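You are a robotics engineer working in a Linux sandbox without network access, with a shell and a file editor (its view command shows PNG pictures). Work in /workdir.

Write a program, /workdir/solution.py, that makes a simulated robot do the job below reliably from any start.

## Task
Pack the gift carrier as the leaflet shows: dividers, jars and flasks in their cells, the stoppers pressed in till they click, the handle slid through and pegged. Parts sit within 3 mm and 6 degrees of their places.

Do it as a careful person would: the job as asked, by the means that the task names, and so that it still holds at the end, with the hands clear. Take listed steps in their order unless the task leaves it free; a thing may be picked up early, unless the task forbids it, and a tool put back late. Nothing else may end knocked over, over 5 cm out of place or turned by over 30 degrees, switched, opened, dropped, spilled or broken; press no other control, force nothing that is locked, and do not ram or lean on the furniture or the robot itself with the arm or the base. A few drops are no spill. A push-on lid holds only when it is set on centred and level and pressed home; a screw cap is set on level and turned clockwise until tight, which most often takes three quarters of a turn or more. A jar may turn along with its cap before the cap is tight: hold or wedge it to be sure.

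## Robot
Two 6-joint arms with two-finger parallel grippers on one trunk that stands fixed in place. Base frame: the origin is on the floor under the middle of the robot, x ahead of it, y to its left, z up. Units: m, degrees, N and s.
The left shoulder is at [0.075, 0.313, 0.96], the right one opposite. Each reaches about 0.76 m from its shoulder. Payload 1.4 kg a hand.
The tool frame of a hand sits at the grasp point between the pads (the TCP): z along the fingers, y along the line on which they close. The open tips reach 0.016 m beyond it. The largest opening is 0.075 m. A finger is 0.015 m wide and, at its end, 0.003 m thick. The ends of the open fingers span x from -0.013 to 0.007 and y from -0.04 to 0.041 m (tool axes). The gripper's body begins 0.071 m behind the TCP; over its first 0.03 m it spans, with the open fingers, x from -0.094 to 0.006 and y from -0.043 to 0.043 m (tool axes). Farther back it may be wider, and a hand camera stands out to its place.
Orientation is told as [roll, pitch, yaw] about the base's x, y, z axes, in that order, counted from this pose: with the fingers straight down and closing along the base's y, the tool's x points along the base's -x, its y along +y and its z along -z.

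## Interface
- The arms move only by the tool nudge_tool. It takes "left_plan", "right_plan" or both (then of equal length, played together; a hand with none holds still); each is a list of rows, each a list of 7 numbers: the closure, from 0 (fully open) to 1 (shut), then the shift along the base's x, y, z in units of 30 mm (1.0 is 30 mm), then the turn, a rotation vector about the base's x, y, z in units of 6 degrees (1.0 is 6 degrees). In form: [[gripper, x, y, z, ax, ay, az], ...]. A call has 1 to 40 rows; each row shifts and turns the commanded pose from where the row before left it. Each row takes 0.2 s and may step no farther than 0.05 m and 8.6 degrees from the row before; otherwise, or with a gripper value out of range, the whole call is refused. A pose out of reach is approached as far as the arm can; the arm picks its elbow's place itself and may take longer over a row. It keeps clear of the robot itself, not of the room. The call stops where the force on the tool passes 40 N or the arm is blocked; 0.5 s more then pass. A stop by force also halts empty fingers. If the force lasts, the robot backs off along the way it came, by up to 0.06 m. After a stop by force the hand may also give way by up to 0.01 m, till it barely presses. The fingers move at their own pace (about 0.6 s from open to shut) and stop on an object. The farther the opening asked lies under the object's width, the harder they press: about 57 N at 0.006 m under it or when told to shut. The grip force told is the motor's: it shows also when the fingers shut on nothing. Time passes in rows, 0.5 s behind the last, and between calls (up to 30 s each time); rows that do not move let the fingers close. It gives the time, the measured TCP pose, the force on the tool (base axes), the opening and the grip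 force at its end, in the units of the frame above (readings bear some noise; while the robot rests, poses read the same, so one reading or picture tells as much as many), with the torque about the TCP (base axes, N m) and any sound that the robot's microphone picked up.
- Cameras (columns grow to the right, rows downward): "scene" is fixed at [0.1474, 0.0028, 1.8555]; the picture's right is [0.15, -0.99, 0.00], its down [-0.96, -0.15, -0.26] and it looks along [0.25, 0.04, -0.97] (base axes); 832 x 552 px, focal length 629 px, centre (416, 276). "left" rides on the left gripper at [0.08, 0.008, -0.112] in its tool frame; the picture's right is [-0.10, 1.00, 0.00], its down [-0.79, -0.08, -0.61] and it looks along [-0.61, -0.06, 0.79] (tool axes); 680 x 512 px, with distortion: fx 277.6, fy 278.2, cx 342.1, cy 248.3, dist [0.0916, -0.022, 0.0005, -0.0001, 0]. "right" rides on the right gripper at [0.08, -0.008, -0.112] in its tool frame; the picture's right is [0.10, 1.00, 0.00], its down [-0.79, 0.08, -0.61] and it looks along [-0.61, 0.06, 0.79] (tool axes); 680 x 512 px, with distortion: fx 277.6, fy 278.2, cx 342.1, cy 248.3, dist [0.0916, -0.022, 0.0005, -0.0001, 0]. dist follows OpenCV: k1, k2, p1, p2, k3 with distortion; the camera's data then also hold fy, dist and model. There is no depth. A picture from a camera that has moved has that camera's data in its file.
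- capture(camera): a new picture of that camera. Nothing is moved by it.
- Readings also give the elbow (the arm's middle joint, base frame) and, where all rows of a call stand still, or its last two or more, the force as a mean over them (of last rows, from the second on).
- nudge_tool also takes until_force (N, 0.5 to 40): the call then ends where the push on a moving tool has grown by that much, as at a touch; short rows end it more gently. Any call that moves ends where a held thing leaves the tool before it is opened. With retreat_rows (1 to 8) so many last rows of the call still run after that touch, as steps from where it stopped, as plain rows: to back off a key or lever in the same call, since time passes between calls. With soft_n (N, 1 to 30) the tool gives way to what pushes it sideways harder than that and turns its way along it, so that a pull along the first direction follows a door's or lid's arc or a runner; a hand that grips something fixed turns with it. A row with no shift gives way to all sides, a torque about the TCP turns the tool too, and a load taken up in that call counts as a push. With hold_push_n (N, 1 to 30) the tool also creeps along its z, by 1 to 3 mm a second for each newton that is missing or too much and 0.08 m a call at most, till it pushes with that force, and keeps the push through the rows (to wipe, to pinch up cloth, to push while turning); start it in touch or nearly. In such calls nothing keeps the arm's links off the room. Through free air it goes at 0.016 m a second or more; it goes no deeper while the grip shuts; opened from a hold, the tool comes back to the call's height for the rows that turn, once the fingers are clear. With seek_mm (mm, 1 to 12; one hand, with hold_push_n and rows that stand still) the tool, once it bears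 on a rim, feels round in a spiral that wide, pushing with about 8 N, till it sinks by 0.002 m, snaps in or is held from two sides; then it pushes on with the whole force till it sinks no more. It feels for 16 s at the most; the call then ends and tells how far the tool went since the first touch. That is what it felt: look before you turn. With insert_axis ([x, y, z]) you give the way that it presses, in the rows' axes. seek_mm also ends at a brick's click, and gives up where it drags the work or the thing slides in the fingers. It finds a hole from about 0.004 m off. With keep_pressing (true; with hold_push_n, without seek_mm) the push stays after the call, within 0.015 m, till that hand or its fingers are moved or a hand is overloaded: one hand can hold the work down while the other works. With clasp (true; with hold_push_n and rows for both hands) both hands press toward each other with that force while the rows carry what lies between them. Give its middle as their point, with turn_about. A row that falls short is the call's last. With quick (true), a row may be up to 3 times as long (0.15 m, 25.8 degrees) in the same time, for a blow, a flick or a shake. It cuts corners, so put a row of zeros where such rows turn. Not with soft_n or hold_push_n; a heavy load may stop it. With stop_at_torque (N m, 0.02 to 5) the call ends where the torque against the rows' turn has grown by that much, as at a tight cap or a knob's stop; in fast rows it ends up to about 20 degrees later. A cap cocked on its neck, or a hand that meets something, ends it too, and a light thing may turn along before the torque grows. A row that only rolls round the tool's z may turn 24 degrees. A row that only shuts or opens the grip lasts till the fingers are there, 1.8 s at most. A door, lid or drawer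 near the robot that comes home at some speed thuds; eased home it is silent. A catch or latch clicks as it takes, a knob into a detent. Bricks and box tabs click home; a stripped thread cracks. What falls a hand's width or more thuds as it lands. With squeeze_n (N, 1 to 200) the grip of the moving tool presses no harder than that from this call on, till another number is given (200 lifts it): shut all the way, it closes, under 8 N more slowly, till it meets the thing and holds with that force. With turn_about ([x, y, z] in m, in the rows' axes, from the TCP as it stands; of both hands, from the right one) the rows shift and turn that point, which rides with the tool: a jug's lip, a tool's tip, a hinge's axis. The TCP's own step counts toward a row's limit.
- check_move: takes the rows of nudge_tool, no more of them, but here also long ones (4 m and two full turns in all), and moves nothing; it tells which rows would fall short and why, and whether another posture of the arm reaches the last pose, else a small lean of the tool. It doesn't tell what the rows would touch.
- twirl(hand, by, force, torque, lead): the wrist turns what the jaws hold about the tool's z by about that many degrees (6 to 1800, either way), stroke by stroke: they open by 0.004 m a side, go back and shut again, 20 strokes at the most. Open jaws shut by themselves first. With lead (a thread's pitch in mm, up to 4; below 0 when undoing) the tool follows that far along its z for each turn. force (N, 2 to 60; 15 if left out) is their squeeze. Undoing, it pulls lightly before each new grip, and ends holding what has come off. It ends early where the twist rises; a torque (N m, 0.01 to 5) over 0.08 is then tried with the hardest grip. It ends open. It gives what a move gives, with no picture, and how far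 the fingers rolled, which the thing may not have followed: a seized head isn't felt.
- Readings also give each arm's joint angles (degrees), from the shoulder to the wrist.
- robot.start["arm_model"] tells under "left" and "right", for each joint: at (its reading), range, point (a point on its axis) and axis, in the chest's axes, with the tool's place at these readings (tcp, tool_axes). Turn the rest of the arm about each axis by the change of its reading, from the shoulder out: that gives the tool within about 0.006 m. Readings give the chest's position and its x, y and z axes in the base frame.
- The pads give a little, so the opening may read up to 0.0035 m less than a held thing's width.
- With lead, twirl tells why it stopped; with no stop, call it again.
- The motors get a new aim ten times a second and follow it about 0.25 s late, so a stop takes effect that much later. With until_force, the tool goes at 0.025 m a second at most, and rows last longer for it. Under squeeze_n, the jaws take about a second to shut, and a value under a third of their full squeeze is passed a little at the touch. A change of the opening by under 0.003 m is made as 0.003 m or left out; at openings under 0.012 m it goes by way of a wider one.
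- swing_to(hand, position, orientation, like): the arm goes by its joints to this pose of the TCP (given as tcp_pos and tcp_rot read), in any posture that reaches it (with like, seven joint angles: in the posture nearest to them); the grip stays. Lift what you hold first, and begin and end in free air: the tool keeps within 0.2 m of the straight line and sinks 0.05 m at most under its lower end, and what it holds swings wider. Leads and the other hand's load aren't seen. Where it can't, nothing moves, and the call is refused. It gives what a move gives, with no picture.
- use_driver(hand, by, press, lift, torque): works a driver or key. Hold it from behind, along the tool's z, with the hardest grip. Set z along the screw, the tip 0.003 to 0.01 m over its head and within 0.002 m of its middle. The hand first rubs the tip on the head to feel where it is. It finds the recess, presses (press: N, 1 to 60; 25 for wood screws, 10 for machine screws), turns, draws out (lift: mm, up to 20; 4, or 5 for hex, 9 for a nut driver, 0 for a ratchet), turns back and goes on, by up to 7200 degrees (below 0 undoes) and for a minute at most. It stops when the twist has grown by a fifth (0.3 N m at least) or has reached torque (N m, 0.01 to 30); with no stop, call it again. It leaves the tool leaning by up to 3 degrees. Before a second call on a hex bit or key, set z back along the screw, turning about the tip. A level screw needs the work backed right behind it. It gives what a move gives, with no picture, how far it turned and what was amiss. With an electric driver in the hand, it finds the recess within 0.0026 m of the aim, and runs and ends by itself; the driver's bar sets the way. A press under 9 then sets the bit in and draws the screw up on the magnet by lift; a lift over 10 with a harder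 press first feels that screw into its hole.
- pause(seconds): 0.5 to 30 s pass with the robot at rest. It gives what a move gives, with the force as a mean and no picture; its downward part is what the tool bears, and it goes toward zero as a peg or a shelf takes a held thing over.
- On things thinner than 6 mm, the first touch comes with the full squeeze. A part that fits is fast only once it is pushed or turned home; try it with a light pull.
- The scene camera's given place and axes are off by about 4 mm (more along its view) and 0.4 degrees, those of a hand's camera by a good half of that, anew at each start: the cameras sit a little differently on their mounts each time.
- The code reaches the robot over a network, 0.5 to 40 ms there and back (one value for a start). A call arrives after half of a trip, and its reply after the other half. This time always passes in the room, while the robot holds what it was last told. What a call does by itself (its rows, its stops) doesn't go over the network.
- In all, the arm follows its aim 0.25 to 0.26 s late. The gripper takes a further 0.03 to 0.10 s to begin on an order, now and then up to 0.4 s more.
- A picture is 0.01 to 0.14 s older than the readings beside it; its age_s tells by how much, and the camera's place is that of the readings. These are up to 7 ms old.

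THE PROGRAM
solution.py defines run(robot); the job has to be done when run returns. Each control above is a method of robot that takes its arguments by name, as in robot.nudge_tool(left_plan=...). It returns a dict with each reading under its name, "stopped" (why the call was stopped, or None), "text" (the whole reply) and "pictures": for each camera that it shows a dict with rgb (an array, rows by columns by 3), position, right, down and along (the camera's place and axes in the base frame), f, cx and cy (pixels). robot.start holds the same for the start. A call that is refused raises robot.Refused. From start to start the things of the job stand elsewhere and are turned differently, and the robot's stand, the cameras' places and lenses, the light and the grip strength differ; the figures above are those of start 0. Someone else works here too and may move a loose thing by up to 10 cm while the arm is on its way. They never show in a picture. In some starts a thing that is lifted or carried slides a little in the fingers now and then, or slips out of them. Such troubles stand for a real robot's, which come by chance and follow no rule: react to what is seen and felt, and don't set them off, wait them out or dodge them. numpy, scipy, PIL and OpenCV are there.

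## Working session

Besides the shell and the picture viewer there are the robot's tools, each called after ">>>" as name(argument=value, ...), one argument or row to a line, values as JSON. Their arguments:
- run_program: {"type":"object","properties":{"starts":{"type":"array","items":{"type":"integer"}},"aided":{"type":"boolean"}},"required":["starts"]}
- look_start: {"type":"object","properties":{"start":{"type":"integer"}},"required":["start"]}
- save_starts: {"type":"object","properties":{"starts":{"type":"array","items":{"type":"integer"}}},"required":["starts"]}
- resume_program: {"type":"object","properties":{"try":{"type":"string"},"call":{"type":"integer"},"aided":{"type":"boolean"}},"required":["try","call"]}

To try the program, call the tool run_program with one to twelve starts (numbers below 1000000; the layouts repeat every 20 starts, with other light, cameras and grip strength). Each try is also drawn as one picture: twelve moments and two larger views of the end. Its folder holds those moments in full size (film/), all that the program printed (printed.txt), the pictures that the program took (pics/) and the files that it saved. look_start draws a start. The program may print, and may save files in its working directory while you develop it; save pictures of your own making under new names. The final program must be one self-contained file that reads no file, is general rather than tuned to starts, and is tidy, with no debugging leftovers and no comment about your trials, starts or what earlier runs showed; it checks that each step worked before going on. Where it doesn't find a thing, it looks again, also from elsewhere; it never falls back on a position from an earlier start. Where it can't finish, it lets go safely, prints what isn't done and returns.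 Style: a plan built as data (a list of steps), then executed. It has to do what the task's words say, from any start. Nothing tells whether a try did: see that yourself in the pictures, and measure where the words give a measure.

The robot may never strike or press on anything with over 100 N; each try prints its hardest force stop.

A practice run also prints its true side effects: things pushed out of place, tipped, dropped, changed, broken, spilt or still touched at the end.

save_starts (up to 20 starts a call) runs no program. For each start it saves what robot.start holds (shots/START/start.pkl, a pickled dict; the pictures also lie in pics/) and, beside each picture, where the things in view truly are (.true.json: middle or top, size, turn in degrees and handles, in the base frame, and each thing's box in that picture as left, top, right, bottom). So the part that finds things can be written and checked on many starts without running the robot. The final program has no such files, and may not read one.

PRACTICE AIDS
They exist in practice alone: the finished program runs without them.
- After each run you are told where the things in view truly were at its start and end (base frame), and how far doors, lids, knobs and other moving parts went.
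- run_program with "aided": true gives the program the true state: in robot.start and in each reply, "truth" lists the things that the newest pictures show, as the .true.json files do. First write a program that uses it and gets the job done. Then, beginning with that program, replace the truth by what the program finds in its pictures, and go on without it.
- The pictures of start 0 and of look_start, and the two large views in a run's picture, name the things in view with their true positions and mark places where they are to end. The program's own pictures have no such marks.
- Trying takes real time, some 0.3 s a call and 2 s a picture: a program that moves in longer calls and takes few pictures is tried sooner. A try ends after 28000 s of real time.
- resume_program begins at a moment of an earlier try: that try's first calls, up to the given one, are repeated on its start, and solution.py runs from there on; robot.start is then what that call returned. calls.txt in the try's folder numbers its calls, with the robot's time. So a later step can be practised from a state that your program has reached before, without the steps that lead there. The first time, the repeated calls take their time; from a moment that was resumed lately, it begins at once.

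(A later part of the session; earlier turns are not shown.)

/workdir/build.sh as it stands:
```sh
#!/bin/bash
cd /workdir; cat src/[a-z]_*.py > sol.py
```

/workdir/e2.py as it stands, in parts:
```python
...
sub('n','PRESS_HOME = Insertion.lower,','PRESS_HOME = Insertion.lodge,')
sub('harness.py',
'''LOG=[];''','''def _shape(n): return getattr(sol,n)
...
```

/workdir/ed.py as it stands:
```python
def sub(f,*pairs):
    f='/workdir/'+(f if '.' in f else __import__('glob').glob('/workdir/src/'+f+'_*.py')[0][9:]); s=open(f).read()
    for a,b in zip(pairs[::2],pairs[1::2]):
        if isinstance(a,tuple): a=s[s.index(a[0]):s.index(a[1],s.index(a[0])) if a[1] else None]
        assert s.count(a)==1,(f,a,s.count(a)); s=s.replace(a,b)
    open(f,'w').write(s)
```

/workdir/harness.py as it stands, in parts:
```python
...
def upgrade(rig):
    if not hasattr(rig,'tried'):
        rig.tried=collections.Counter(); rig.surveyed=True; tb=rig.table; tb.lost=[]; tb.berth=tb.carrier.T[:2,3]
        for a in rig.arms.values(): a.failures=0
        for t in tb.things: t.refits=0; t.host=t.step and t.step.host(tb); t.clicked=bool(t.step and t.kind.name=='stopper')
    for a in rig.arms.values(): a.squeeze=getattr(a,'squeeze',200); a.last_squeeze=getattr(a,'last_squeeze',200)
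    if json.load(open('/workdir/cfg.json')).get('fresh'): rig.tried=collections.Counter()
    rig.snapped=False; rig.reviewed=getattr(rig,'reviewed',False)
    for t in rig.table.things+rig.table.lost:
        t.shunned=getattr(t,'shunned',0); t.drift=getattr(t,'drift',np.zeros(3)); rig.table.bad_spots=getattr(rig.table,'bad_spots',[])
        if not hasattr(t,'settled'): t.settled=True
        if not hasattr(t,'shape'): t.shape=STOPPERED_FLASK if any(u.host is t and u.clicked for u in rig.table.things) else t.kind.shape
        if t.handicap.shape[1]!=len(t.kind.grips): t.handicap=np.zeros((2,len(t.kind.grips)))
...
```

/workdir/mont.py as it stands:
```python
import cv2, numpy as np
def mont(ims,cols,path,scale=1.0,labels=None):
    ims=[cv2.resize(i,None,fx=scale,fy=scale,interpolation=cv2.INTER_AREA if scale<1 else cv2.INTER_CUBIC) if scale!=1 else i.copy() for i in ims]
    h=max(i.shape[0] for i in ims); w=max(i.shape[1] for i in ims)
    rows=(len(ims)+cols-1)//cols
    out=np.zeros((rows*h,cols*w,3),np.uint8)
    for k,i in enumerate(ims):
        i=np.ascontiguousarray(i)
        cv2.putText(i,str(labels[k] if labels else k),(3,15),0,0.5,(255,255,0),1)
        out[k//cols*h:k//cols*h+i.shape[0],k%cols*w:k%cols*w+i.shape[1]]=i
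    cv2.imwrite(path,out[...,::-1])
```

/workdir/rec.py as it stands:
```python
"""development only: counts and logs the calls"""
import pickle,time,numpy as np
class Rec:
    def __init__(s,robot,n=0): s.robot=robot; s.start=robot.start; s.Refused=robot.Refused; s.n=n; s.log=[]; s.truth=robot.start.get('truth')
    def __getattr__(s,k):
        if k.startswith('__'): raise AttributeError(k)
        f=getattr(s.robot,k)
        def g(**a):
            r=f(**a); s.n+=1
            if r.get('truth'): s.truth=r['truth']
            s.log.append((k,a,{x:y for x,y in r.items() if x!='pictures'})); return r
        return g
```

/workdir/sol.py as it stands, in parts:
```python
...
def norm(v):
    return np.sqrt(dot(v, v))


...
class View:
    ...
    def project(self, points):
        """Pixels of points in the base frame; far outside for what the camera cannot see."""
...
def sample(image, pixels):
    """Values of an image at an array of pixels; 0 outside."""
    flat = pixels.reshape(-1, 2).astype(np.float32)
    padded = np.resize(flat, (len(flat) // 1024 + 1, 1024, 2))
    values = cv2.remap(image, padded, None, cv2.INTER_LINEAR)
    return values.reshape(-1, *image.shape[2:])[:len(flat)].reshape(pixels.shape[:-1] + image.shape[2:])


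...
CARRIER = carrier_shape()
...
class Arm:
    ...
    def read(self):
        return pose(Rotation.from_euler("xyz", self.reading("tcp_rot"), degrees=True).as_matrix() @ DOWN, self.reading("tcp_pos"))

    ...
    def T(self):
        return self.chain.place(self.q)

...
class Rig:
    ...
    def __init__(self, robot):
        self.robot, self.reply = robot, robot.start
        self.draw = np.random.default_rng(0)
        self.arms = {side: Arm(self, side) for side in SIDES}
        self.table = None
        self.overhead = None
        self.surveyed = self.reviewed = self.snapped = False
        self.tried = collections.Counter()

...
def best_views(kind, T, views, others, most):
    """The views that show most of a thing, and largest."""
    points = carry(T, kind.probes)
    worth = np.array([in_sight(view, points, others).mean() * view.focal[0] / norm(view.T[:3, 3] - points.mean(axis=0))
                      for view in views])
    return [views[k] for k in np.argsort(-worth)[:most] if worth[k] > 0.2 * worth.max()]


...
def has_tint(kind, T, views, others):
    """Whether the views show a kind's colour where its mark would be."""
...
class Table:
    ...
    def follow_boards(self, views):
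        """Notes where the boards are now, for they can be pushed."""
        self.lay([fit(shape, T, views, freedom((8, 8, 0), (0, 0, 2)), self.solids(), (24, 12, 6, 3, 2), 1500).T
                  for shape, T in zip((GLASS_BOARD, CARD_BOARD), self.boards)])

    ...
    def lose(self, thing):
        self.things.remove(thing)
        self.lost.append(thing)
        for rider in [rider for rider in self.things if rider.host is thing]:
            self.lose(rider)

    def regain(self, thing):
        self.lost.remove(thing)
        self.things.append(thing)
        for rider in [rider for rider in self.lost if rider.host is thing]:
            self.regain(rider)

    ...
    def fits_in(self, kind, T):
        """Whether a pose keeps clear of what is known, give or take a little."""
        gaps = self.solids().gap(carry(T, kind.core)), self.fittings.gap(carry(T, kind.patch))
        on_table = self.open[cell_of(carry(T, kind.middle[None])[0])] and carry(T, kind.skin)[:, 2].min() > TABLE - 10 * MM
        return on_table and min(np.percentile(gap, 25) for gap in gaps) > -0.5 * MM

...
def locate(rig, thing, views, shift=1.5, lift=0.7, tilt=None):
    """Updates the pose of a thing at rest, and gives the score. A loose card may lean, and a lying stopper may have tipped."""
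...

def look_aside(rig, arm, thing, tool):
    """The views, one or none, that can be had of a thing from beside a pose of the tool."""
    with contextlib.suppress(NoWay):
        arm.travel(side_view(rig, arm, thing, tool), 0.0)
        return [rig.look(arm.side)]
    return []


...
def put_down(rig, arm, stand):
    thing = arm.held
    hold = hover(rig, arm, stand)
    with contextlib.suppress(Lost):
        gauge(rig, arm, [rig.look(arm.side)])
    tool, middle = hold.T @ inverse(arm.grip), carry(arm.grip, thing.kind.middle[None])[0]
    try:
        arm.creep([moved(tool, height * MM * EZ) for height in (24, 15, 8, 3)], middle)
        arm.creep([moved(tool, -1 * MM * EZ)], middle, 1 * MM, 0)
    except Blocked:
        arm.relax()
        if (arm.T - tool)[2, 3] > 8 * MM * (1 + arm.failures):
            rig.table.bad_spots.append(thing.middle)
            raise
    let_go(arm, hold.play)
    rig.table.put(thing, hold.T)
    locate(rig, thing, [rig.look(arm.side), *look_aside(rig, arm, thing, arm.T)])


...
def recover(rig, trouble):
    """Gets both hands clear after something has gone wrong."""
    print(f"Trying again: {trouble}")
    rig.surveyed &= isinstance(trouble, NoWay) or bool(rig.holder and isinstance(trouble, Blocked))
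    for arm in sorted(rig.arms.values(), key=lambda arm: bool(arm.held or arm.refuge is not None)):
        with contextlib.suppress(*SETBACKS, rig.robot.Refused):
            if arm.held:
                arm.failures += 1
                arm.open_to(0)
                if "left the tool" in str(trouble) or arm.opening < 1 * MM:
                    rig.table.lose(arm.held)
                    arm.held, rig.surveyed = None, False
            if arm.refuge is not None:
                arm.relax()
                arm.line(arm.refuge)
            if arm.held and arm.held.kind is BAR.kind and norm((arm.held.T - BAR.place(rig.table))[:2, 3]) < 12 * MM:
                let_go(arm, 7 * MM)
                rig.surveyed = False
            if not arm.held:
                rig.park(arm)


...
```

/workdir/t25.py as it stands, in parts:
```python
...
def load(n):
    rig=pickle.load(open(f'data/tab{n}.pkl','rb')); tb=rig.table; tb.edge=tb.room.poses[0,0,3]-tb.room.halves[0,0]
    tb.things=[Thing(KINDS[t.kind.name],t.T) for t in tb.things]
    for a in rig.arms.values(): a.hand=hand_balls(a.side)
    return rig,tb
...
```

```bash
cd /workdir; awk '$1>=935' runs/049_start114/dev.txt | cut -c1-200 | head -60; ls runs/049_start114 | tail -70 | tr '\n' ' '; ls runs/049_start114/pics | tail -5
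```

```text
Trying again: the way leads out of reach
 937    fit carrier rls 0.72 n837 d -0.3 -0.2 -0.0 0.0 0.0 -0.1 
 937    fit handle rls 0.86 n380 d -0.1 0.2 -0.3 -0.2 0.7 -0.0 err 0.1 -0.6 0.5 tilt 1/1
 942    fit carrier rls 0.71 n884 d 0.5 -0.4 -0.1 -0.0 -0.0 0.3 
 942    fit handle rls 0.84 n410 d 0.4 -0.2 -0.7 -0.1 -0.0 0.4 err 0.0 -0.8 0.3 tilt 0/0
 943 done 12 t 1286 real 1477 mine -0.2 -0.1 -0.7 | true -1.0 -0.0 -1.0 tilt 0
 943 STEP 13 the peg at -116 mm fro
 943  pick peg right at 416.2 -262.5 777.1 up -0.02 grip 0.5 -12.5 20.0 lean -0 tilt 6 cost 1.5 play 7.5
 947    fit peg rr 0.00 n0 d 0.0 0.0 0.0 0.0 0.0 0.0 err -77.2 9.2 -0.6 tilt 91/90 BAD
 947 TROUBLE Lost the peg is not where it was best_fit<locate<pick<take<fetch
Trying again: the peg is not where it was
 948 NOT done 13 t 1300 real 1491 
 948 STEP -2 finding the parts
 997    fit carrier llrrsrrl 0.71 n3218 d -0.4 -1.1 -0.4 -0.0 -0.0 -0.4 
 997    fit peg rrrrrrrr 0.61 n759 d 6.3 -1.9 0.6 0.0 0.2 1.5 err -1.7 -0.6 1.1 tilt 94/90
 997    fit peg rrlrrrrr 0.57 n145 d -8.3 3.0 -1.5 -2.2 0.1 5.4 err -85.0 13.3 -1.7 tilt 94/90 BAD
 997 done -2 t 1397 real 1565 
 997 STEP 13 the peg at -116 mm fro
 997  pick peg right at 418.2 -390.3 778.4 up -0.07 grip 13.0 0.0 31.8 lean 91 tilt 3 cost 0.2 play 7.5
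1001    fit peg rr 0.67 n190 d -0.6 0.5 0.1 0.2 0.2 -1.2 err -2.3 -0.0 1.2 tilt 94/90
1008    creep r 1.3/2 0.3/1 0.2/0 0.4/-0 0.9/0 0.4/-0 0.3/-0 lead -0.2 -0.9 -1.7 F -0.3 1.0 1.8
1009    opening 12.7 51.3
1013    fit peg r 0.85 n47 d -0.8 6.1 -6.6 -0.9 0.0 -0.7 err -1.9 4.6 -7.7 tilt 89/85 BAD
1018    creep r 2.2/1 0.9/0 0.4/0 0.5/-0 0.3g0 lead -0.0 1.0 -1.8 F -0.6 0.9 1.7
1023    fit peg rr 0.62 n191 d 0.2 -3.0 0.8 0.2 0.0 0.3 err -1.7 -0.3 0.4 tilt 90/90
1023  pick peg right at 447.2 -303.0 777.7 up -0.00 grip -11.4 0.0 38.8 lean -63 tilt 27 cost 1.1 play 7.5
1027    fit peg rr 0.58 n182 d -0.3 0.9 0.7 1.0 0.0 0.0 err -2.0 0.6 1.2 tilt 91/90
1034    creep r 1.4/1 1.4/1 0.1/-0 0.4/0 1.8/-1 1.2/1 0.9/-1 lead 1.5 0.9 -0.6 F -4.5 2.4 1.8
1035    opening 12.7 50.5
1042    fit carrier rl 0.69 n286 d 0.2 -0.4 0.0 -0.0 0.0 -0.1 
1042    fit handle rl 0.80 n138 d -0.1 -0.1 -0.3 -0.0 -0.0 -0.1 err -0.1 -0.8 0.1 tilt 0/0
1042    fit peg rl 0.79 n120 d -0.0 0.9 -0.2 0.7 -0.9 -0.0 err 0.5 -0.2 0.2 tilt 1/1
1046    creep r 1.0/-0 2.0/-1 1.0/-1 1.2/-0 lead 0.8 1.9 1.1 F -2.0 -1.1 0.7
1049    fit carrier rl 0.67 n284 d -0.6 0.2 0.0 -0.0 -0.0 0.1 
1049    fit handle rl 0.80 n131 d 0.0 -0.0 -0.1 0.1 0.0 -0.0 err -0.1 -0.8 -0.0 tilt 0/0
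1049    fit peg rl 0.74 n119 d -0.1 -0.2 0.0 0.2 -0.1 -0.0 err 0.6 -0.7 0.6 tilt 0/0
1053    creep r 0.5/-1 0.4/1 0.7/0 1.0/-0 lead 0.9 1.0 0.8 F 1.1 -0.1 1.8
1056    fit carrier rl 0.72 n284 d -0.2 0.3 0.9 -0.1 0.0 0.1 
1056    fit handle rl 0.79 n129 d -0.2 0.0 -0.1 0.0 0.0 -0.0 err -0.2 -0.7 -0.1 tilt 0/0
1056    fit peg rl 0.75 n119 d 0.0 0.1 -0.2 -0.1 0.2 0.0 err -0.4 0.1 -0.1 tilt 0/0
1064    creep r 0.5/1 0.5/0 0.1/-1 0.3/0 0.1g-0 0.2g1 1.3g-0 0.4g1 lead 1.3 0.9 -0.3 F -0.5 -0.2 2.8
1068    fit carrier rl 0.71 n304 d 0.6 -0.3 -0.2 -0.0 0.0 -0.2 
1068    fit handle rl 0.78 n164 d 0.8 0.4 -0.1 -0.1 -0.1 0.1 err 0.5 -0.4 -0.2 tilt 0/0
1068    fit peg rl 0.78 n98 d 0.8 0.5 -0.5 -0.9 -1.2 0.0 err 1.2 -0.1 -0.6 tilt 1/0
1069 done 13 t 1499 real 1657 mine -0.8 -0.3 -1.3 | true -1.0 -1.0 -1.0 tilt 0
1069 STEP 14 the peg at 116 mm from
1069 TROUBLE NoWay no way to handle the peg first_leg<take<fetch
Trying again: no way to handle the peg
1070 NOT done 14 t 1505 real 1661 
1070 STEP 14 the peg at 116 mm from
1070 TROUBLE NoWay no way to handle the peg first_leg<take<fetch
Trying again: no way to handle the peg
1070 NOT done 14 t 1505 real 1663 
1070 STEP 14 the peg at 116 mm from
1070 TROUBLE NoWay no way to handle the peg first_leg<take<fetch
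Trying again: no way to handle the peg
1070 NOT done 14 t 1505 real 1665 
1070 STEP 14 the peg at 116 mm from
1070 TROUBLE NoWay no way to handle the peg first_leg<take<fetch
Trying again: no way to handle the peg
calls.txt ck1069.pkl ck1070.pkl ck112.pkl ck166.pkl ck207.pkl ck264.pkl ck300.pkl ck343.pkl ck411.pkl ck439.pkl ck487.pkl ck51.pkl ck539.pkl ck568.pkl ck612.pkl ck662.pkl ck68.pkl ck709.pkl ck751.pkl ck807.pkl ck813.pkl ck856.pkl ck862.pkl ck943.pkl ck948.pkl ck997.pkl dev.txt film film.png log.pkl ov_0_68.jpg ov_10_709.jpg ov_11.5_807.jpg ov_11.5_856.jpg ov_11_751.jpg ov_12_862.jpg ov_13_943.jpg ov_13_997.jpg ov_1_112.jpg ov_2_166.jpg ov_3_207.jpg ov_3_264.jpg ov_3_813.jpg ov_4_300.jpg ov_5_343.jpg ov_5_411.jpg ov_6_439.jpg ov_7_487.jpg ov_8_539.jpg ov_8_568.jpg ov_9_612.jpg ov_9_662.jpg pics printed.txt solution.py tour997.pkl tr1069.pkl tr1070.pkl tr566.pkl tr947.pkl 995_right.png
996_left.json
996_left.png
997_scene.json
997_scene.png
```

View /workdir/runs/049_start114/film.png

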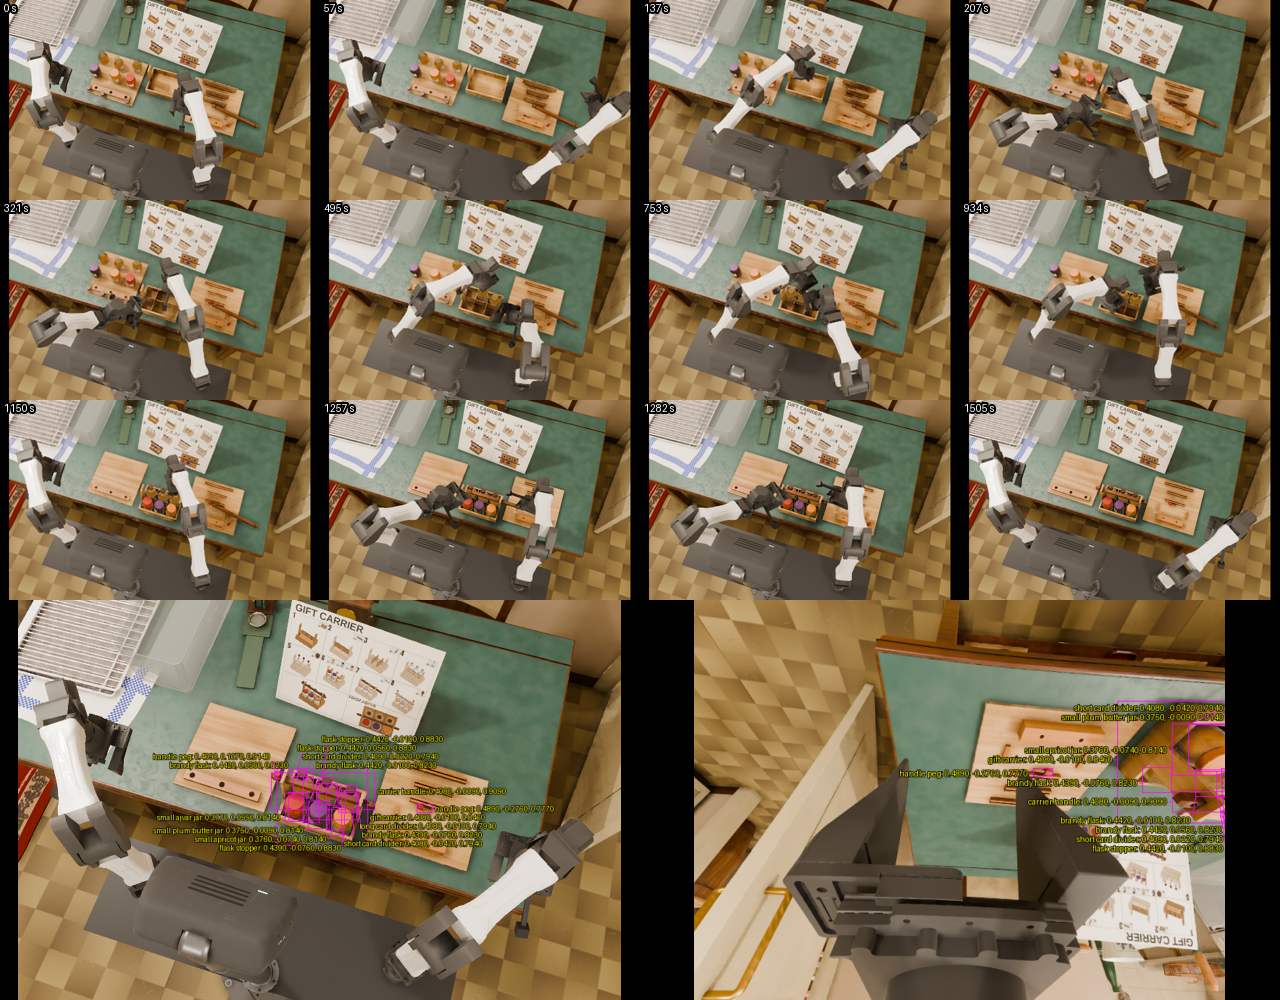

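```bash
cd /workdir; cat src/j_find.py; cat t57.py
```

```text
# ---------------------------------------------------------------- finding things

CELL = 3 * MM
CLUTTER_HEIGHT = 140
AREA = np.stack(np.meshgrid(np.arange(0.15, 0.78, CELL), np.arange(-0.72, 0.78, CELL), 0.0, indexing="ij"), -1)[:, :, 0]


def cell_of(point):
    return tuple(np.clip(np.round((point[..., :2] - AREA[0, 0, :2]) / CELL).astype(int), 0, np.array(AREA.shape[:2]) - 1).T)


def likeness(view, pixels, tint):
    """How well the colour at the pixels suits a tint, from 0 to 1."""
    if "tones" not in view.cache:
        lightness, a, b = np.moveaxis(lab_image(view), -1, 0)
        hue, chroma, light = np.arctan2(b, a) / np.float32(DEG), np.hypot(a, b), lightness + 16
        wood = (np.abs(hue - WOOD[0]) < WOOD[1]) & (chroma > 25) & (view.free > 0)
        usual = [np.percentile(tone[wood], share) if wood.sum() > 500 else default
                 for tone, share, default in ((hue, 50, WOOD[0]), (light, 80, 78), (chroma / light, 30, 0.45))]
        view.cache["tones"] = np.dstack([hue - usual[0] + WOOD[0], light / usual[1], chroma / light / usual[2]]).astype(np.float32)
    off = (sample(view.cache["tones"], np.round(pixels))[..., :len(tint) // 2] - tint[::2]) / tint[1::2]
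    return np.exp(-0.5 * dot(off, off))


def tint_map(views, tint, points):
    """How well the views agree that a tint is at each of the points; the nearer a view, the more it counts."""
    total, count = 0.0, 0.3
    for view in views:
        pixels = view.project(points)
        sight = view.T[:3, 3] - points
        weight = sample(view.free, np.round(pixels)) * np.maximum(sight[..., 2], 0) * view.focal[0] / 1000 / dot(sight, sight)
        total, count = total + weight * likeness(view, pixels, tint), count + weight
    return np.float32(total / count)


def spots_of(mark, votes, yaws):
    """Where a mark that lies about the origin covers votes and has none round it: how well, the place and the yaw."""
    reach = int(norm(mark.halves).max() / CELL) + 6
    span = np.stack(np.meshgrid(*[np.arange(-reach, reach + 1) * CELL] * 2, 0.0, indexing="ij"), -1)[:, :, 0]
    found = []
    for yaw in yaws * DEG:
        gap = mark.gap(span @ turn(yaw * EZ))
        inside, around = gap < CELL / 2, (gap > CELL) & (gap < 5 * CELL)
        response = cv2.filter2D(votes, -1, np.float32(inside / inside.sum() - around / around.sum()))
        peaks = (response == cv2.dilate(response, np.ones((7, 7)))) & (response > 0.07)
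        found += zip(response[peaks], AREA[peaks], itertools.repeat(yaw))
    return found


def find_board(shape, side, views, green):
    """A board is an oblong with the table's green all round it, within reach on its own side of the robot."""
    found = spots_of(Solids(np.eye(4), shape.solids.halves[0], [False]), 1 - green, np.arange(-114, -65, 2))
    found, matches = [spot for spot in found if spot[1][1] * side > 0 and spot[1][0] < 0.62], []
    while found and len(matches) < 3:
        _, place, yaw = max(found, key=lambda spot: spot[0])
        found = [spot for spot in found if norm(spot[1] - place) > 20 * MM or abs(spot[2] - yaw) > 5 * DEG]
        T = pose(turn(yaw * EZ), place + BOARD * EZ)
        matches.append(fit(shape, T, views, freedom((4, 4, 8), (0.7, 0.7, 1.2)), reaches=(16, 10, 6, 3, 2), seeds=1200))
    if not matches:
        raise Lost("a board is not in sight")
    return max(matches, key=lambda match: match.score)


def best_views(kind, T, views, others, most):
    """The views that show most of a thing, and largest."""
    points = carry(T, kind.probes)
    worth = np.array([in_sight(view, points, others).mean() * view.focal[0] / norm(view.T[:3, 3] - points.mean(axis=0))
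                      for view in views])
    return [views[k] for k in np.argsort(-worth)[:most] if worth[k] > 0.2 * worth.max()]


def leeway(kind, T, shift, lift, tilt, yaw):
    """How a thing at rest may differ from pose T: in place, height, tilt and yaw, in millimetres and degrees."""
    ways = freedom((shift, shift, lift), (tilt, tilt, yaw))
    if kind.round:
        ways[3:] -= np.outer(T[:3, 2], T[:3, 2] @ ways[3:])
    ways[:3] += np.cross(T[:3, :3] @ kind.middle, ways[3:].T).T
    return ways


def has_tint(kind, T, views, others):
    """Whether the views show a kind's colour where its mark would be."""
    points = carry(T, kind.patch)
    weights, values = [], []
    for view in views:
        values.append(likeness(view, view.project(points[in_sight(view, points, others)]), kind.tint_at(T)))
        weights.append(np.full(len(values[-1]), view.focal[0] / norm(view.T[:3, 3] - T[:3, 3])))
    return np.concatenate(weights) @ (np.concatenate(values) - 0.24) > 0


def best_of(kind, poses, views, others):
    """The best match that is reached from some rough poses of one thing."""
    size, shape = kind.radius / MM, kind.shape
    views = best_views(kind, poses[0], views, others, 10)

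    def merit(match):
        return match.score * (match.count > 15 * len(views))

    ways = min(2 + size / 8, 7), 1.5, 5 if kind.filled else 150 / size, 12 if kind.round else 3
    rough = [fit(shape, T, views[:5], leeway(kind, T, *ways), others, (14, 10, 6) if size > 30 else (8,)) for T in poses]
    best = max((fit(shape, match.T, views, leeway(kind, match.T, 2, 2, 200 / size, 200 / size), others, (5, 3, 2))
                for match in sorted(rough, key=merit)[-3:]), key=merit) if views else Match(poses[0])
    if not merit(best) or not has_tint(kind, best.T, views, others):
        return Match(best.T)
    for slid in (0, 0.25, -0.25, 0) * int(best.score < kind.sure + 0.05):
        T = moved(best.T, slid * kind.radius * best.T[:3, 2] * [1, 1, 0])
        best = max(best, fit(shape, T, views, leeway(kind, T, 3, 3, 8, 8), others, (12, 6, 3, 2), 1500), key=merit)
    return best


class Table:
    """The table with its two boards and its clutter, and the things of the job on it."""

    def __init__(self, views, boards, points):
        self.things, self.lost, self.bad_spots, self.berth = [], [], [], np.zeros(2)
        self.lay(boards)
        on_board = self.fittings.gap(AREA + (BOARD - 5 * MM) * EZ)
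        green = tint_map(views, GREEN, AREA + TABLE * EZ) > 0.5
        first, last = np.argmax(green.mean(axis=1) > 0.2), np.argmax(green.mean(axis=0) > 0.2)
        top = (AREA[..., 0] > AREA[first, 0, 0]) & (AREA[..., 1] > AREA[0, last, 1])
        patches = cv2.morphologyEx(np.uint8(top & ~green & (on_board > 12 * MM)), cv2.MORPH_OPEN, np.ones((23, 23)))
        patches = cv2.connectedComponents(patches)[1]
        clutter = np.isin(patches, np.r_[patches[-1], patches[:, -1]]) & (patches > 0)
        self.edge = AREA[first, 0, 0]
        self.open = top & ~clutter & (AREA[..., 0] < max(T[0, 3] for T in boards) + 0.24)
        self.room = box((self.edge / MM, 2000), (AREA[0, last, 1] / MM, 2000), (0, TABLE / MM))
        for column in range(0, AREA.shape[1] - 6, 7):
            taken = clutter[:, column:column + 7].any(axis=1)
            if taken.any():
                x, y = AREA[np.argmax(taken), column, :2] / MM
                self.room += box((x, 1200), (y, y + 21), (TABLE / MM, TABLE / MM + CLUTTER_HEIGHT))
        tall = points[(points[:, 2] > TABLE + CLUTTER_HEIGHT * MM) & (points[:, 0] > boards[0][0, 3] + 0.15)] / MM
        if len(tall) > 10:
            low, high = np.percentile(tall, [3, 97], axis=0)
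            self.room += box((low[0] - 15, 1200), (low[1] - 50, high[1] + 50), (TABLE / MM, high[2] + 60))
        self.open &= self.room.gap(AREA + (TABLE + 0.1) * EZ) > 0

    def lay(self, boards):
        self.boards = boards
        self.fittings = GLASS_BOARD.solids.at(boards[0]) + CARD_BOARD.solids.at(boards[1])
        self.ground = np.where(self.fittings.gap(AREA + (BOARD - 5 * MM) * EZ) < 0, BOARD, TABLE)

    def follow_boards(self, views):
        """Notes where the boards are now, for they can be pushed."""
        self.lay([fit(shape, T, views, freedom((8, 8, 0), (0, 0, 2)), self.solids(), (24, 12, 6, 3, 2), 1500).T
                  for shape, T in zip((GLASS_BOARD, CARD_BOARD), self.boards)])

    def others(self, *but):
        """All things but these and the small parts that ride on them."""
        return [thing for thing in self.things if thing not in but and not (thing.step and thing.step.on and thing.host in but)]

    def riders(self, thing):
        """The solids of the small parts that ride on a thing."""
        return sum((each.solids for each in self.things if each.host is thing and each.step.on), Solids())

    def solids(self, *but):
        return sum((thing.solids for thing in self.others(*but)), Solids())

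    def screens(self, *but):
        """What may stand in a camera's way."""
        return sum((thing.opaque for thing in self.things if (thing.host if thing.clicked else thing) not in but), self.fittings)

    def of(self, kind):
        return [thing for thing in self.things if thing.kind is kind]

    @property
    def carrier(self):
        return next(iter(self.of(KINDS["carrier"])), None)

    def put(self, thing, T):
        """Notes a thing's new pose; what rides on it moves along."""
        for rider in self.things + self.lost:
            if rider.host is thing:
                self.put(rider, T @ inverse(thing.T) @ rider.T)
        thing.T = T

    def lose(self, thing):
        self.things.remove(thing)
        self.lost.append(thing)
        for rider in [rider for rider in self.things if rider.host is thing]:
            self.lose(rider)

    def regain(self, thing):
        self.lost.remove(thing)
        self.things.append(thing)
        for rider in [rider for rider in self.lost if rider.host is thing]:
            self.regain(rider)

    def found(self, kind, T):
        """Notes a find, which is the nearest of the lost things of its kind, or else a new one."""
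        lost = [thing for thing in self.lost if thing.kind is kind and not thing.host]
        if not lost:
            return self.things.append(Thing(kind, T))
        thing = min(lost, key=lambda each: norm(each.T[:3, 3] - T[:3, 3]))
        self.put(thing, Thing(kind, T).twin_near(thing.T))
        return self.regain(thing)

    def guesses(self, kind, views):
        """Groups of rough poses, one for each berth of a kind and each spot that the colours suggest, the best first."""
        for board, *place in BERTHS.get(kind.name, []):
            yield [self.boards[board] @ pose(p=np.array(place) * MM)]
        views, pieces = [copy.copy(view) for view in views], self.screens().skins(1)[len(self.fittings.poses):]
        for view in views:
            view.cover(view.pieces + pieces)
        found, allowed = [], self.open & (self.ground < BOARD) if kind.shape is CARRIER else self.open
        for rest in kind.rests:
            centre = carry(rest, kind.centre[None])[0]
            points = AREA + (self.ground + centre[2])[..., None] * EZ
            maps = [tint_map(views, kind.tint_at(rest), points)]
            if kind.top and rest[2, 2] > 0.9:
                maps.insert(0, tint_map(views, kind.top, AREA + (self.ground + 2 * kind.middle[2])[..., None] * EZ))
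            elif centre[2] < 40 * MM:
                not_green = tint_map(views, ANY_TINT, points) - tint_map(views, GREEN, points)
                maps.append(np.where(self.ground < BOARD, 0.5 * maps[0] + 0.5 * not_green ** 4, 0.5 * maps[0]))
            yaws = np.arange(-180, 0, 4) if not kind.round else np.arange(0, 180, 45 if abs(rest[2, 2]) < 0.9 else 180)
            for votes in maps:
                spots = [spot for spot in spots_of(kind.mark.at(moved(rest, -centre)), votes * allowed, yaws) if allowed[cell_of(spot[1])]]
                found += [(merit + (rank < 2), *spot) for rank, (merit, *spot) in enumerate(sorted(spots, key=lambda spot: -spot[0]))]
        found.sort(key=lambda spot: -spot[0])
        while found:
            _, place, yaw = found[0]
            found = [spot for spot in found if norm(spot[1] - place) > kind.radius / 4 + 6 * MM
                     or not kind.round and abs(np.sin(spot[2] - yaw)) > 0.15]
            heights = {self.ground[cell_of(place[:2] + step)] for step in circle(15 * MM, 8)} if allowed is self.open else {TABLE}
            yield [kind.put_at(rest, place + height * EZ, each) for height in sorted(heights) for rest in kind.rests
                   for each in (np.arange(12) * 30 * DEG if kind.round and abs(rest[2, 2]) < 0.9 else [yaw])]

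    def fits_in(self, kind, T):
        """Whether a pose keeps clear of what is known, give or take a little."""
        gaps = self.solids().gap(carry(T, kind.core)), self.fittings.gap(carry(T, kind.patch))
        on_table = self.open[cell_of(carry(T, kind.middle[None])[0])] and carry(T, kind.skin)[:, 2].min() > TABLE - 10 * MM
        return on_table and min(np.percentile(gap, 25) for gap in gaps) > -0.5 * MM

    def search(self, kind, views, hints, patience):
        """Adds the things of a kind that are missing, as far as the views show them; they may be at the poses `hints`."""
        wanted, doubtful = CONTENTS.get(kind.name, 1), []
        if len(self.of(kind)) == wanted:
            return
        groups = ([T for T in poses if self.fits_in(kind, T)] for poses in self.guesses(kind, views))
        for poses in itertools.chain(([T] for T in hints), itertools.islice(filter(None, groups), patience + 2 * wanted)):
            match = best_of(kind, poses, views, self.screens())
            if match.score < kind.sure:
                doubtful += [match] * bool(match.score > kind.sure - 0.1)
            elif self.fits_in(kind, match.T):
                self.found(kind, match.T)
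            if len(self.of(kind)) == wanted:
                return
        for match in sorted(doubtful, key=lambda match: -match.score):
            if len(self.of(kind)) < wanted and self.fits_in(kind, match.T):
                self.found(kind, match.T)


"""what the search finds in each saved tour"""
import sys,pickle,harness,sol,glob,time
from sol import *
np.set_printoptions(precision=0,suppress=True,linewidth=200)
ob=sol.best_of; LOG=[]
def bo(k,*a):
    m=ob(k,*a); LOG.append((k.name[:3],m.score)); return m
sol.best_of=bo
for f in sys.argv[1:]:
    rig,V=pickle.load(open(f,'rb')); harness.upgrade(rig); tb=rig.table; old=set(map(id,tb.things)); rig.tour=lambda:V; [v.cache.pop("tones",0) for v in V]; t0=time.time(); LOG.clear(); rig.tried[PLAN[0]]=1; PLAN[0].perform(rig)
    print(f[5:],'%.0fs'%(time.time()-t0),[(t.kind.name[:7],*(t.middle*1000).round().astype(int).tolist()) for t in tb.things if id(t) not in old],'MISSING',[k for k,kind in KINDS.items() if len(rig.table.of(kind))<CONTENTS.get(k,1)],len(LOG),' '.join('%s%.2f'%x for x in LOG if x[1]>.36),flush=True)
```

```bash
cd /workdir; cat > t92.py <<'E'
import sys,pickle,harness,sol
from sol import *
from dev import overlay,mont
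rig,V=pickle.load(open(sys.argv[1],'rb')); harness.upgrade(rig); tb=rig.table
p=np.array(eval(sys.argv[2]))
ims=[]
vs=sorted([v for v in V if sample(v.free,np.round(v.project(p[None])))[0]>0],key=lambda v:norm(v.T[:3,3]-p))[:6]
for v in vs:
    u=v.project(p[None])[0].astype(int); r=int(0.075*v.focal[0]/norm(v.T[:3,3]-p)); c=np.pad(v.rgb,((r,r),(r,r),(0,0)))[u[1]:u[1]+2*r,u[0]:u[0]+2*r]
    ims.append(cv2.resize(c,(400,400),interpolation=cv2.INTER_CUBIC))
while len(ims)<6: ims.append(ims[0]*0)
cv2.imwrite('v/x.jpg',np.vstack([np.hstack(ims[:3]),np.hstack(ims[3:])])[...,::-1])
E
OMP_NUM_THREADS=1 python t92.py runs/049_start114/tour997.pkl "[0.47,-0.276,0.777]"
```

```text
(no output)
```

View /workdir/v/x.jpg

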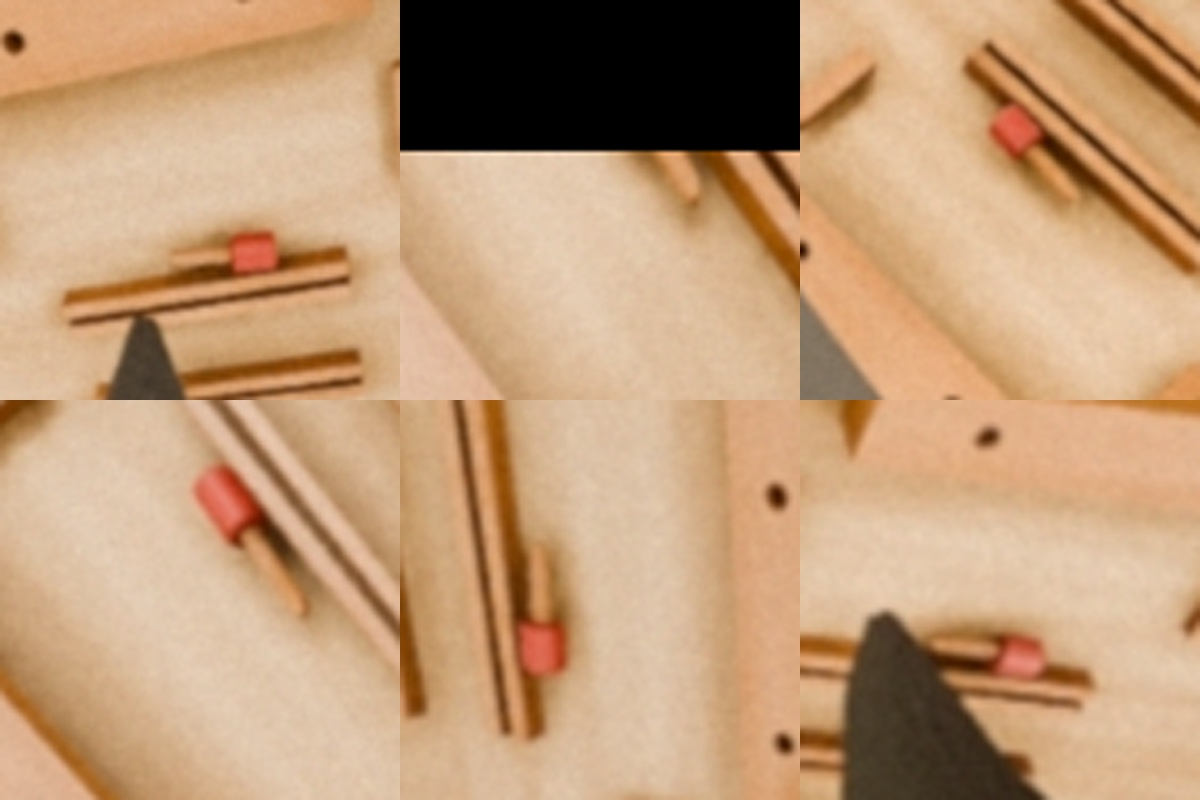

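```bash
cd /workdir; cat > e1.py <<'E'
from ed import sub
sub('n',"""            with contextlib.suppress(Lost):
                score = locate(rig, thing, best_views(thing.kind, thing.T, views, table.screens(thing), 8))
                if score > thing.kind.sure - 0.04 or thing is table.carrier:
                    continue
            table.lose(thing)
""","""            if not still_there(rig, thing, views):
                table.lose(thing)
""")
sub('l',"""def look_aside(""","""def still_there(rig, thing, views):
    \"\"\"Whether the views show a loose thing near its known pose, which is updated.\"\"\"
    kind, screens = thing.kind, rig.table.screens(thing)
    views = best_views(kind, thing.T, views, screens, 8)
    try:
        score = locate(rig, thing, views)
    except Lost:
        return False
    return kind.shape is CARRIER or score > kind.sure - 0.04 and has_tint(kind, thing.T, views, screens)


def look_aside(""")
sub('n',"""    rig.surveyed &= isinstance(trouble, NoWay) or bool(rig.holder and isinstance(trouble, Blocked))
""","""    rig.surveyed &= isinstance(trouble, NoWay) and str(trouble) != rig.last_trouble or bool(rig.holder and isinstance(trouble, Blocked))
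    rig.last_trouble = str(trouble)
""")
sub('i',"""        self.table = None
        self.overhead = None
""","""        self.table = self.overhead = self.last_trouble = None
""")
s=open('harness.py').read()
s=s.replace("rig.snapped=False;","rig.snapped=False; rig.last_trouble=None;")
open('harness.py','w').write(s)
E
python e1.py; ./build.sh; cat > t93.py <<'E'
"""which known loose things does a saved tour keep, and why"""
import sys,pickle,harness,sol,glob,time
from sol import *
for f in sys.argv[1:]:
    rig,V=pickle.load(open(f,'rb')); harness.upgrade(rig); tb=rig.table; [v.cache.pop("tones",0) for v in V]; tb.follow_boards(V); out=[]
    for t in [t for t in tb.things if not t.step and t.kind.shape is not CARRIER and not rig.holder]:
        sc=tb.screens(t); vs=best_views(t.kind,t.T,V,sc,8)
        try: s=locate(rig,t,vs)
        except Lost: out.append(t.kind.name[:5]+' lost'); continue
        ht=has_tint(t.kind,t.T,vs,sc); tb.lose(t); fi=tb.fits_in(t.kind,t.T); tb.regain(t)
        if s<t.kind.sure-0.04 or not ht or not fi: out.append('%s %.2f tint %d fits %d at %s'%(t.kind.name[:5],s,ht,fi,(t.middle*1000).round()))
    print(f[5:],out,flush=True)
E
ls runs/04*/tour*.pkl | wc -l; OMP_NUM_THREADS=1 timeout 560 python t93.py runs/049_start114/tour997.pkl $(ls runs/04[4-9]*/tour*.pkl)
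```

```text
37
049_start114/tour997.pkl ['peg 0.57 tint 0 fits 0 at [ 408. -259.  776.]']
044_start84/tour863.pkl ['peg lost']
044_start84/tour960.pkl []
044_start85/tour100.pkl []
044_start85/tour149.pkl []
044_start85/tour786.pkl []
044_start85/tour835.pkl []
044_start85/tour882.pkl []
044_start85/tour931.pkl []
044_start85/tour978.pkl []
044_start86/tour100.pkl []
044_start90/tour851.pkl []
045_start92/tour531.pkl ['peg lost']
045_start94/tour100.pkl []
045_start94/tour1033.pkl []
045_start94/tour383.pkl ['peg 0.48 tint 0 fits 0 at [ 403. -271.  778.]']
045_start95/tour756.pkl []
048_start100/tour661.pkl []
048_start101/tour1016.pkl []
048_start101/tour775.pkl []
048_start106/tour616.pkl ['stopp lost']
048_start99/tour586.pkl []
048_start99/tour615.pkl []
049_start107/tour977.pkl ['peg 0.44 tint 0 fits 1 at [ 423. -410.  776.]']
049_start112/tour559.pkl ['peg lost']
049_start114/tour997.pkl ['peg 0.57 tint 0 fits 0 at [ 408. -259.  776.]']
```

>>> resume_program(
  try="049_start114",
  call=948,
  aided=true,
)

```text
start 114: the program ran to its end; ended at 1590 s after 171 calls; force stops 0; side effects: none; picture: runs/050_start114/film.png
truly, at the start (base frame, m): gift carrier middle [0.523, -0.01, 0.846], turned -90.0 degrees; long card divider middle [0.599, -0.288, 0.798], turned -91.0 degrees; carrier handle middle [0.458, -0.407, 0.783], turned -98.0 degrees; small ajvar jar middle [0.472, 0.183, 0.818], turned -91.0 degrees; brandy flask middle [0.564, 0.38, 0.827], turned -175.0 degrees; small plum butter jar middle [0.472, 0.388, 0.818], turned -113.0 degrees; brandy flask middle [0.554, 0.282, 0.827], turned -61.0 degrees; small apricot jar middle [0.475, 0.271, 0.818], turned -91.0 degrees; brandy flask middle [0.572, 0.181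, 0.827], turned -91.0 degrees; short card divider middle [0.549, -0.287, 0.798], turned -91.0 degrees; handle peg middle [0.414, -0.265, 0.777], turned -179.0 degrees; short card divider middle [0.501, -0.285, 0.798], turned -91.0 degrees; handle peg middle [0.41, -0.391, 0.777], turned -127.0 degrees; flask stopper middle [0.376, 0.395, 0.784], turned -81.0 degrees; flask stopper middle [0.366, 0.313, 0.784], turned -67.0 degrees; flask stopper middle [0.363, 0.169, 0.784], turned 48.0 degrees
truly, at the end (base frame, m): gift carrier middle [0.408, -0.01, 0.846], turned -91.0 degrees; long card divider middle [0.408, -0.01, 0.794], turned -91.0 degrees; carrier handle middle [0.408, -0.009, 0.909], turned 89.0 degrees; small ajvar jar middle [0.377, 0.055, 0.814], turned 166.0 degrees; brandy flask middle [0.442, -0.01, 0.823], turned 130.0 degrees; small plum butter jar middle [0.375, -0.009, 0.814], turned -156.0 degrees; brandy flask middle [0.439, -0.076, 0.823], turned -164.0 degrees; small apricot jar middle [0.376, -0.074, 0.814], turned -146.0 degrees; brandy flask middle [0.442, 0.056, 0.823], turned 22.0 degrees; short card divider middle [0.408, -0.042, 0.794], turned 179.0 degrees; handle peg middle [0.407, -0.124, 0.914], turned 41.0 degrees; short card divider middle [0.409, 0.022, 0.794], turned 179.0 degrees; handle peg middle [0.41, 0.107, 0.914], turned 143.0 degrees; flask stopper middle [0.442, 0.056, 0.883], turned 166.0 degrees; flask stopper middle [0.442, -0.01, 0.883], turned -110.0 degrees; flask stopper middle [0.439, -0.076, 0.883], turned -27.0 degrees
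true 0.5 0.8 0.9 0.4 1.7 1.7 0.5 1.6 1.6 0.8 0.9 1.8 1.0 1.1 2.3
undone [] calls 1119 real 193
```

```bash
cd /workdir; awk '$1>=539 && $1<=612' runs/049_start114/dev.txt | cut -c1-220 | head -40; echo; awk '$1>=955 && $1<=990' runs/049_start112/dev.txt | cut -c1-220 | head -40
```

```text
 539 done 7 t 773 real 939 mine 0.3 0.8 -0.3 | true -0.6 1.5 0.1 tilt 0
 539 STEP 8 the stopper at -65 mm 
 539  pick stopper left at 380.0 399.8 784.5 up 1.00 grip -2.3 0.0 31.8 lean -14 tilt 11 cost 0.2 play 7.5
 543    fit stopper ll 0.67 n158 d 0.9 -0.2 -0.5 -1.6 0.0 -0.1 err 0.8 -0.2 -0.5 tilt 6/1
 550    creep l 1.9/1 0.7/1 0.7/1 0.4/-1 0.5/-1 0.5/-0 1.0/1 lead -1.2 -1.7 -1.7 F -0.8 -0.5 1.9
 551    opening 23.7 51.4
 557    fit carrier lr 0.67 n633 d -1.3 -1.0 -0.1 0.0 0.0 -0.6 
 557    fit flask lr 0.63 n193 d 0.3 -0.5 -0.1 -0.2 0.1 0.0 err 0.3 -0.6 0.3 tilt 1/0
 557    fit stopper lr 0.79 n91 d 0.5 -0.1 0.1 -4.3 -5.5 0.1 err -0.2 -0.8 -0.0 tilt 7/5
 565    creep l 3.8/-0 2.5/-3 1.4/2 0.2/2 0.8g0 1.2g1 0.5g-1 1.0g1 lead 1.0 -1.0 -0.9 F 1.9 -1.8 2.0
 566 TROUBLE NoWay the way leads out of reach line<let_go<release
 568 NOT done 8 t 824 real 982 
 568 STEP 8 the stopper at -65 mm 
 568  pick stopper left at 445.1 59.8 885.8 up 1.00 grip -3.7 0.0 31.4 lean -21 tilt 20 cost 0.2 play 7.5
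 572    fit stopper ll 0.78 n114 d -1.9 1.2 1.2 -1.0 -0.6 0.0 err -0.6 1.2 2.6 tilt 1/0
 579    creep l 2.6/-1 1.0/3 0.7/2 0.8/1 0.3/1 0.4/0 0.7/0 lead -0.7 -2.9 -2.9 F -1.1 1.4 1.3
 580    opening 23.5 51.1
 586    fit carrier lr 0.72 n564 d 0.4 0.2 -0.1 0.0 0.0 -0.2 
 586    fit flask lr 0.56 n151 d 0.1 0.3 -0.4 -0.0 -0.1 -0.0 err 0.5 -0.5 -0.1 tilt 1/0
 586    fit stopper lr 0.83 n96 d 2.3 -1.9 -2.8 -0.2 -1.0 0.0 err 0.4 -0.4 -0.2 tilt 1/0
 602    creep l 0.7/4 2.2/0 0.3/1 0.8/0 0.5g-1 0.0g0 0.1g1 0.3g1 0.8/-0 1.0/-2 1.0/-2 1.2/1 lead 0.3 -1.4 -2.3 F -4.3 3.1 -1.7
 607    send l -> None ['heard: snap'] F -1.8 2.3 18.2
 608    press -0.1,0.2/0/-11N -0.5,0.9/-1/-13N -0.5,0.8/-1/-16N -3.5,1.5/-2/-16N -0.5,-0.1/-3/-18N F -5.2 4.5 -1.5
 611    fit carrier lr 0.72 n586 d 1.3 0.3 0.0 -0.0 0.0 0.1 
 611    fit flask lr 0.70 n328 d 0.5 -0.5 -0.3 -0.1 -0.2 -0.0 err -0.2 -0.9 -0.5 tilt 0/0
 612 done 8 t 879 real 1026 mine -0.6 0.3 -0.5 | true -1.6 0.3 0.1 tilt 0
 612 STEP 9 the ajvar jar at -65 m
 612  pick ajvar jar left at 476.7 186.7 818.0 up 1.00 grip 0.1 0.0 93.0 lean -7 tilt 7 cost 0.4 play 7.5

 957    creep r 2.2/3 0.4/1 1.3/-1 1.4/-1 lead 0.6 -0.4 -0.9 F -0.5 0.2 3.1
 960    fit carrier rl 0.69 n262 d 0.5 -0.0 -0.0 -0.0 0.0 -0.0 
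 960    fit handle rl 0.74 n165 d 0.1 0.0 0.1 -0.1 0.1 -0.0 err -0.1 0.3 0.2 tilt 0/0
 960    fit peg rl 0.73 n99 d 0.1 0.4 -0.0 -0.2 0.1 -0.0 err 0.8 0.7 0.2 tilt 0/1
 968    creep r 0.5/-0 0.9/0 0.3/-1 0.2/-1 0.7g-0 0.6g-0 1.0g1 0.5g0 lead 0.9 -1.0 -0.0 F 0.5 0.0 2.2
 972    fit carrier rl 0.61 n287 d -0.6 0.1 0.0 -0.0 -0.0 -0.0 
 972    fit handle rl 0.74 n150 d 0.5 0.7 -0.0 -0.1 -0.0 0.1 err 0.3 0.9 0.2 tilt 0/0
 972    fit peg rl 0.67 n88 d -1.3 1.1 0.7 0.4 1.6 -0.0 err 0.5 1.0 0.6 tilt 2/0
 973 done 13 t 1330 real 1566 mine -0.9 -0.7 -0.2 | true -0.0 -0.0 -1.0 tilt 0
 973 STEP 14 the peg at 116 mm from
 973  pick peg right at 310.8 -385.2 778.8 up -0.04 grip -10.5 0.0 40.2 lean -56 tilt 36 cost 1.5 play 7.5
 976    send r -> out of reach ["right hand out of reach, approached as far as the arm can: row 3 (row 3: the arm would meet the robot's body; short by 0.01 m and 0.0 degrees)"] F 1.4 -2.8 -1.5
 977    send r -> out of reach ["right hand out of reach, approached as far as the arm can: row 1 (row 1: the arm would meet the robot's body; short by 0.004 m and 1.0 degrees)"] F 0.5 -3.2 -1.4
 978    send r -> out of reach ["right hand out of reach, approached as far as the arm can: row 1 (row 1: the arm would meet the robot's body; short by 0.004 m and 1.0 degrees)"] F 1.7 -2.6 -2.6
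 978 TROUBLE NoWay the right arm was stopped on its way: out of reach travel<travel<travel<pick<take<fetch
 979 NOT done 14 t 1346 real 1577 
 979 STEP 14 the peg at 116 mm from
 979  pick peg right at 310.8 -385.2 778.8 up -0.04 grip 9.1 0.0 41.8 lean 42 tilt 50 cost 1.5 play 7.5
 983    fit peg rr 0.74 n136 d 0.7 -2.1 -2.1 -0.5 0.7 1.0 err -0.1 -1.7 -1.1 tilt 91/91
 990    creep r 2.5/1 0.7/1 1.4/1 1.2/-1 0.6/-0 1.2/1 1.0/-0 lead -0.0 -1.4 -3.4 F -0.5 -0.3 3.8
```

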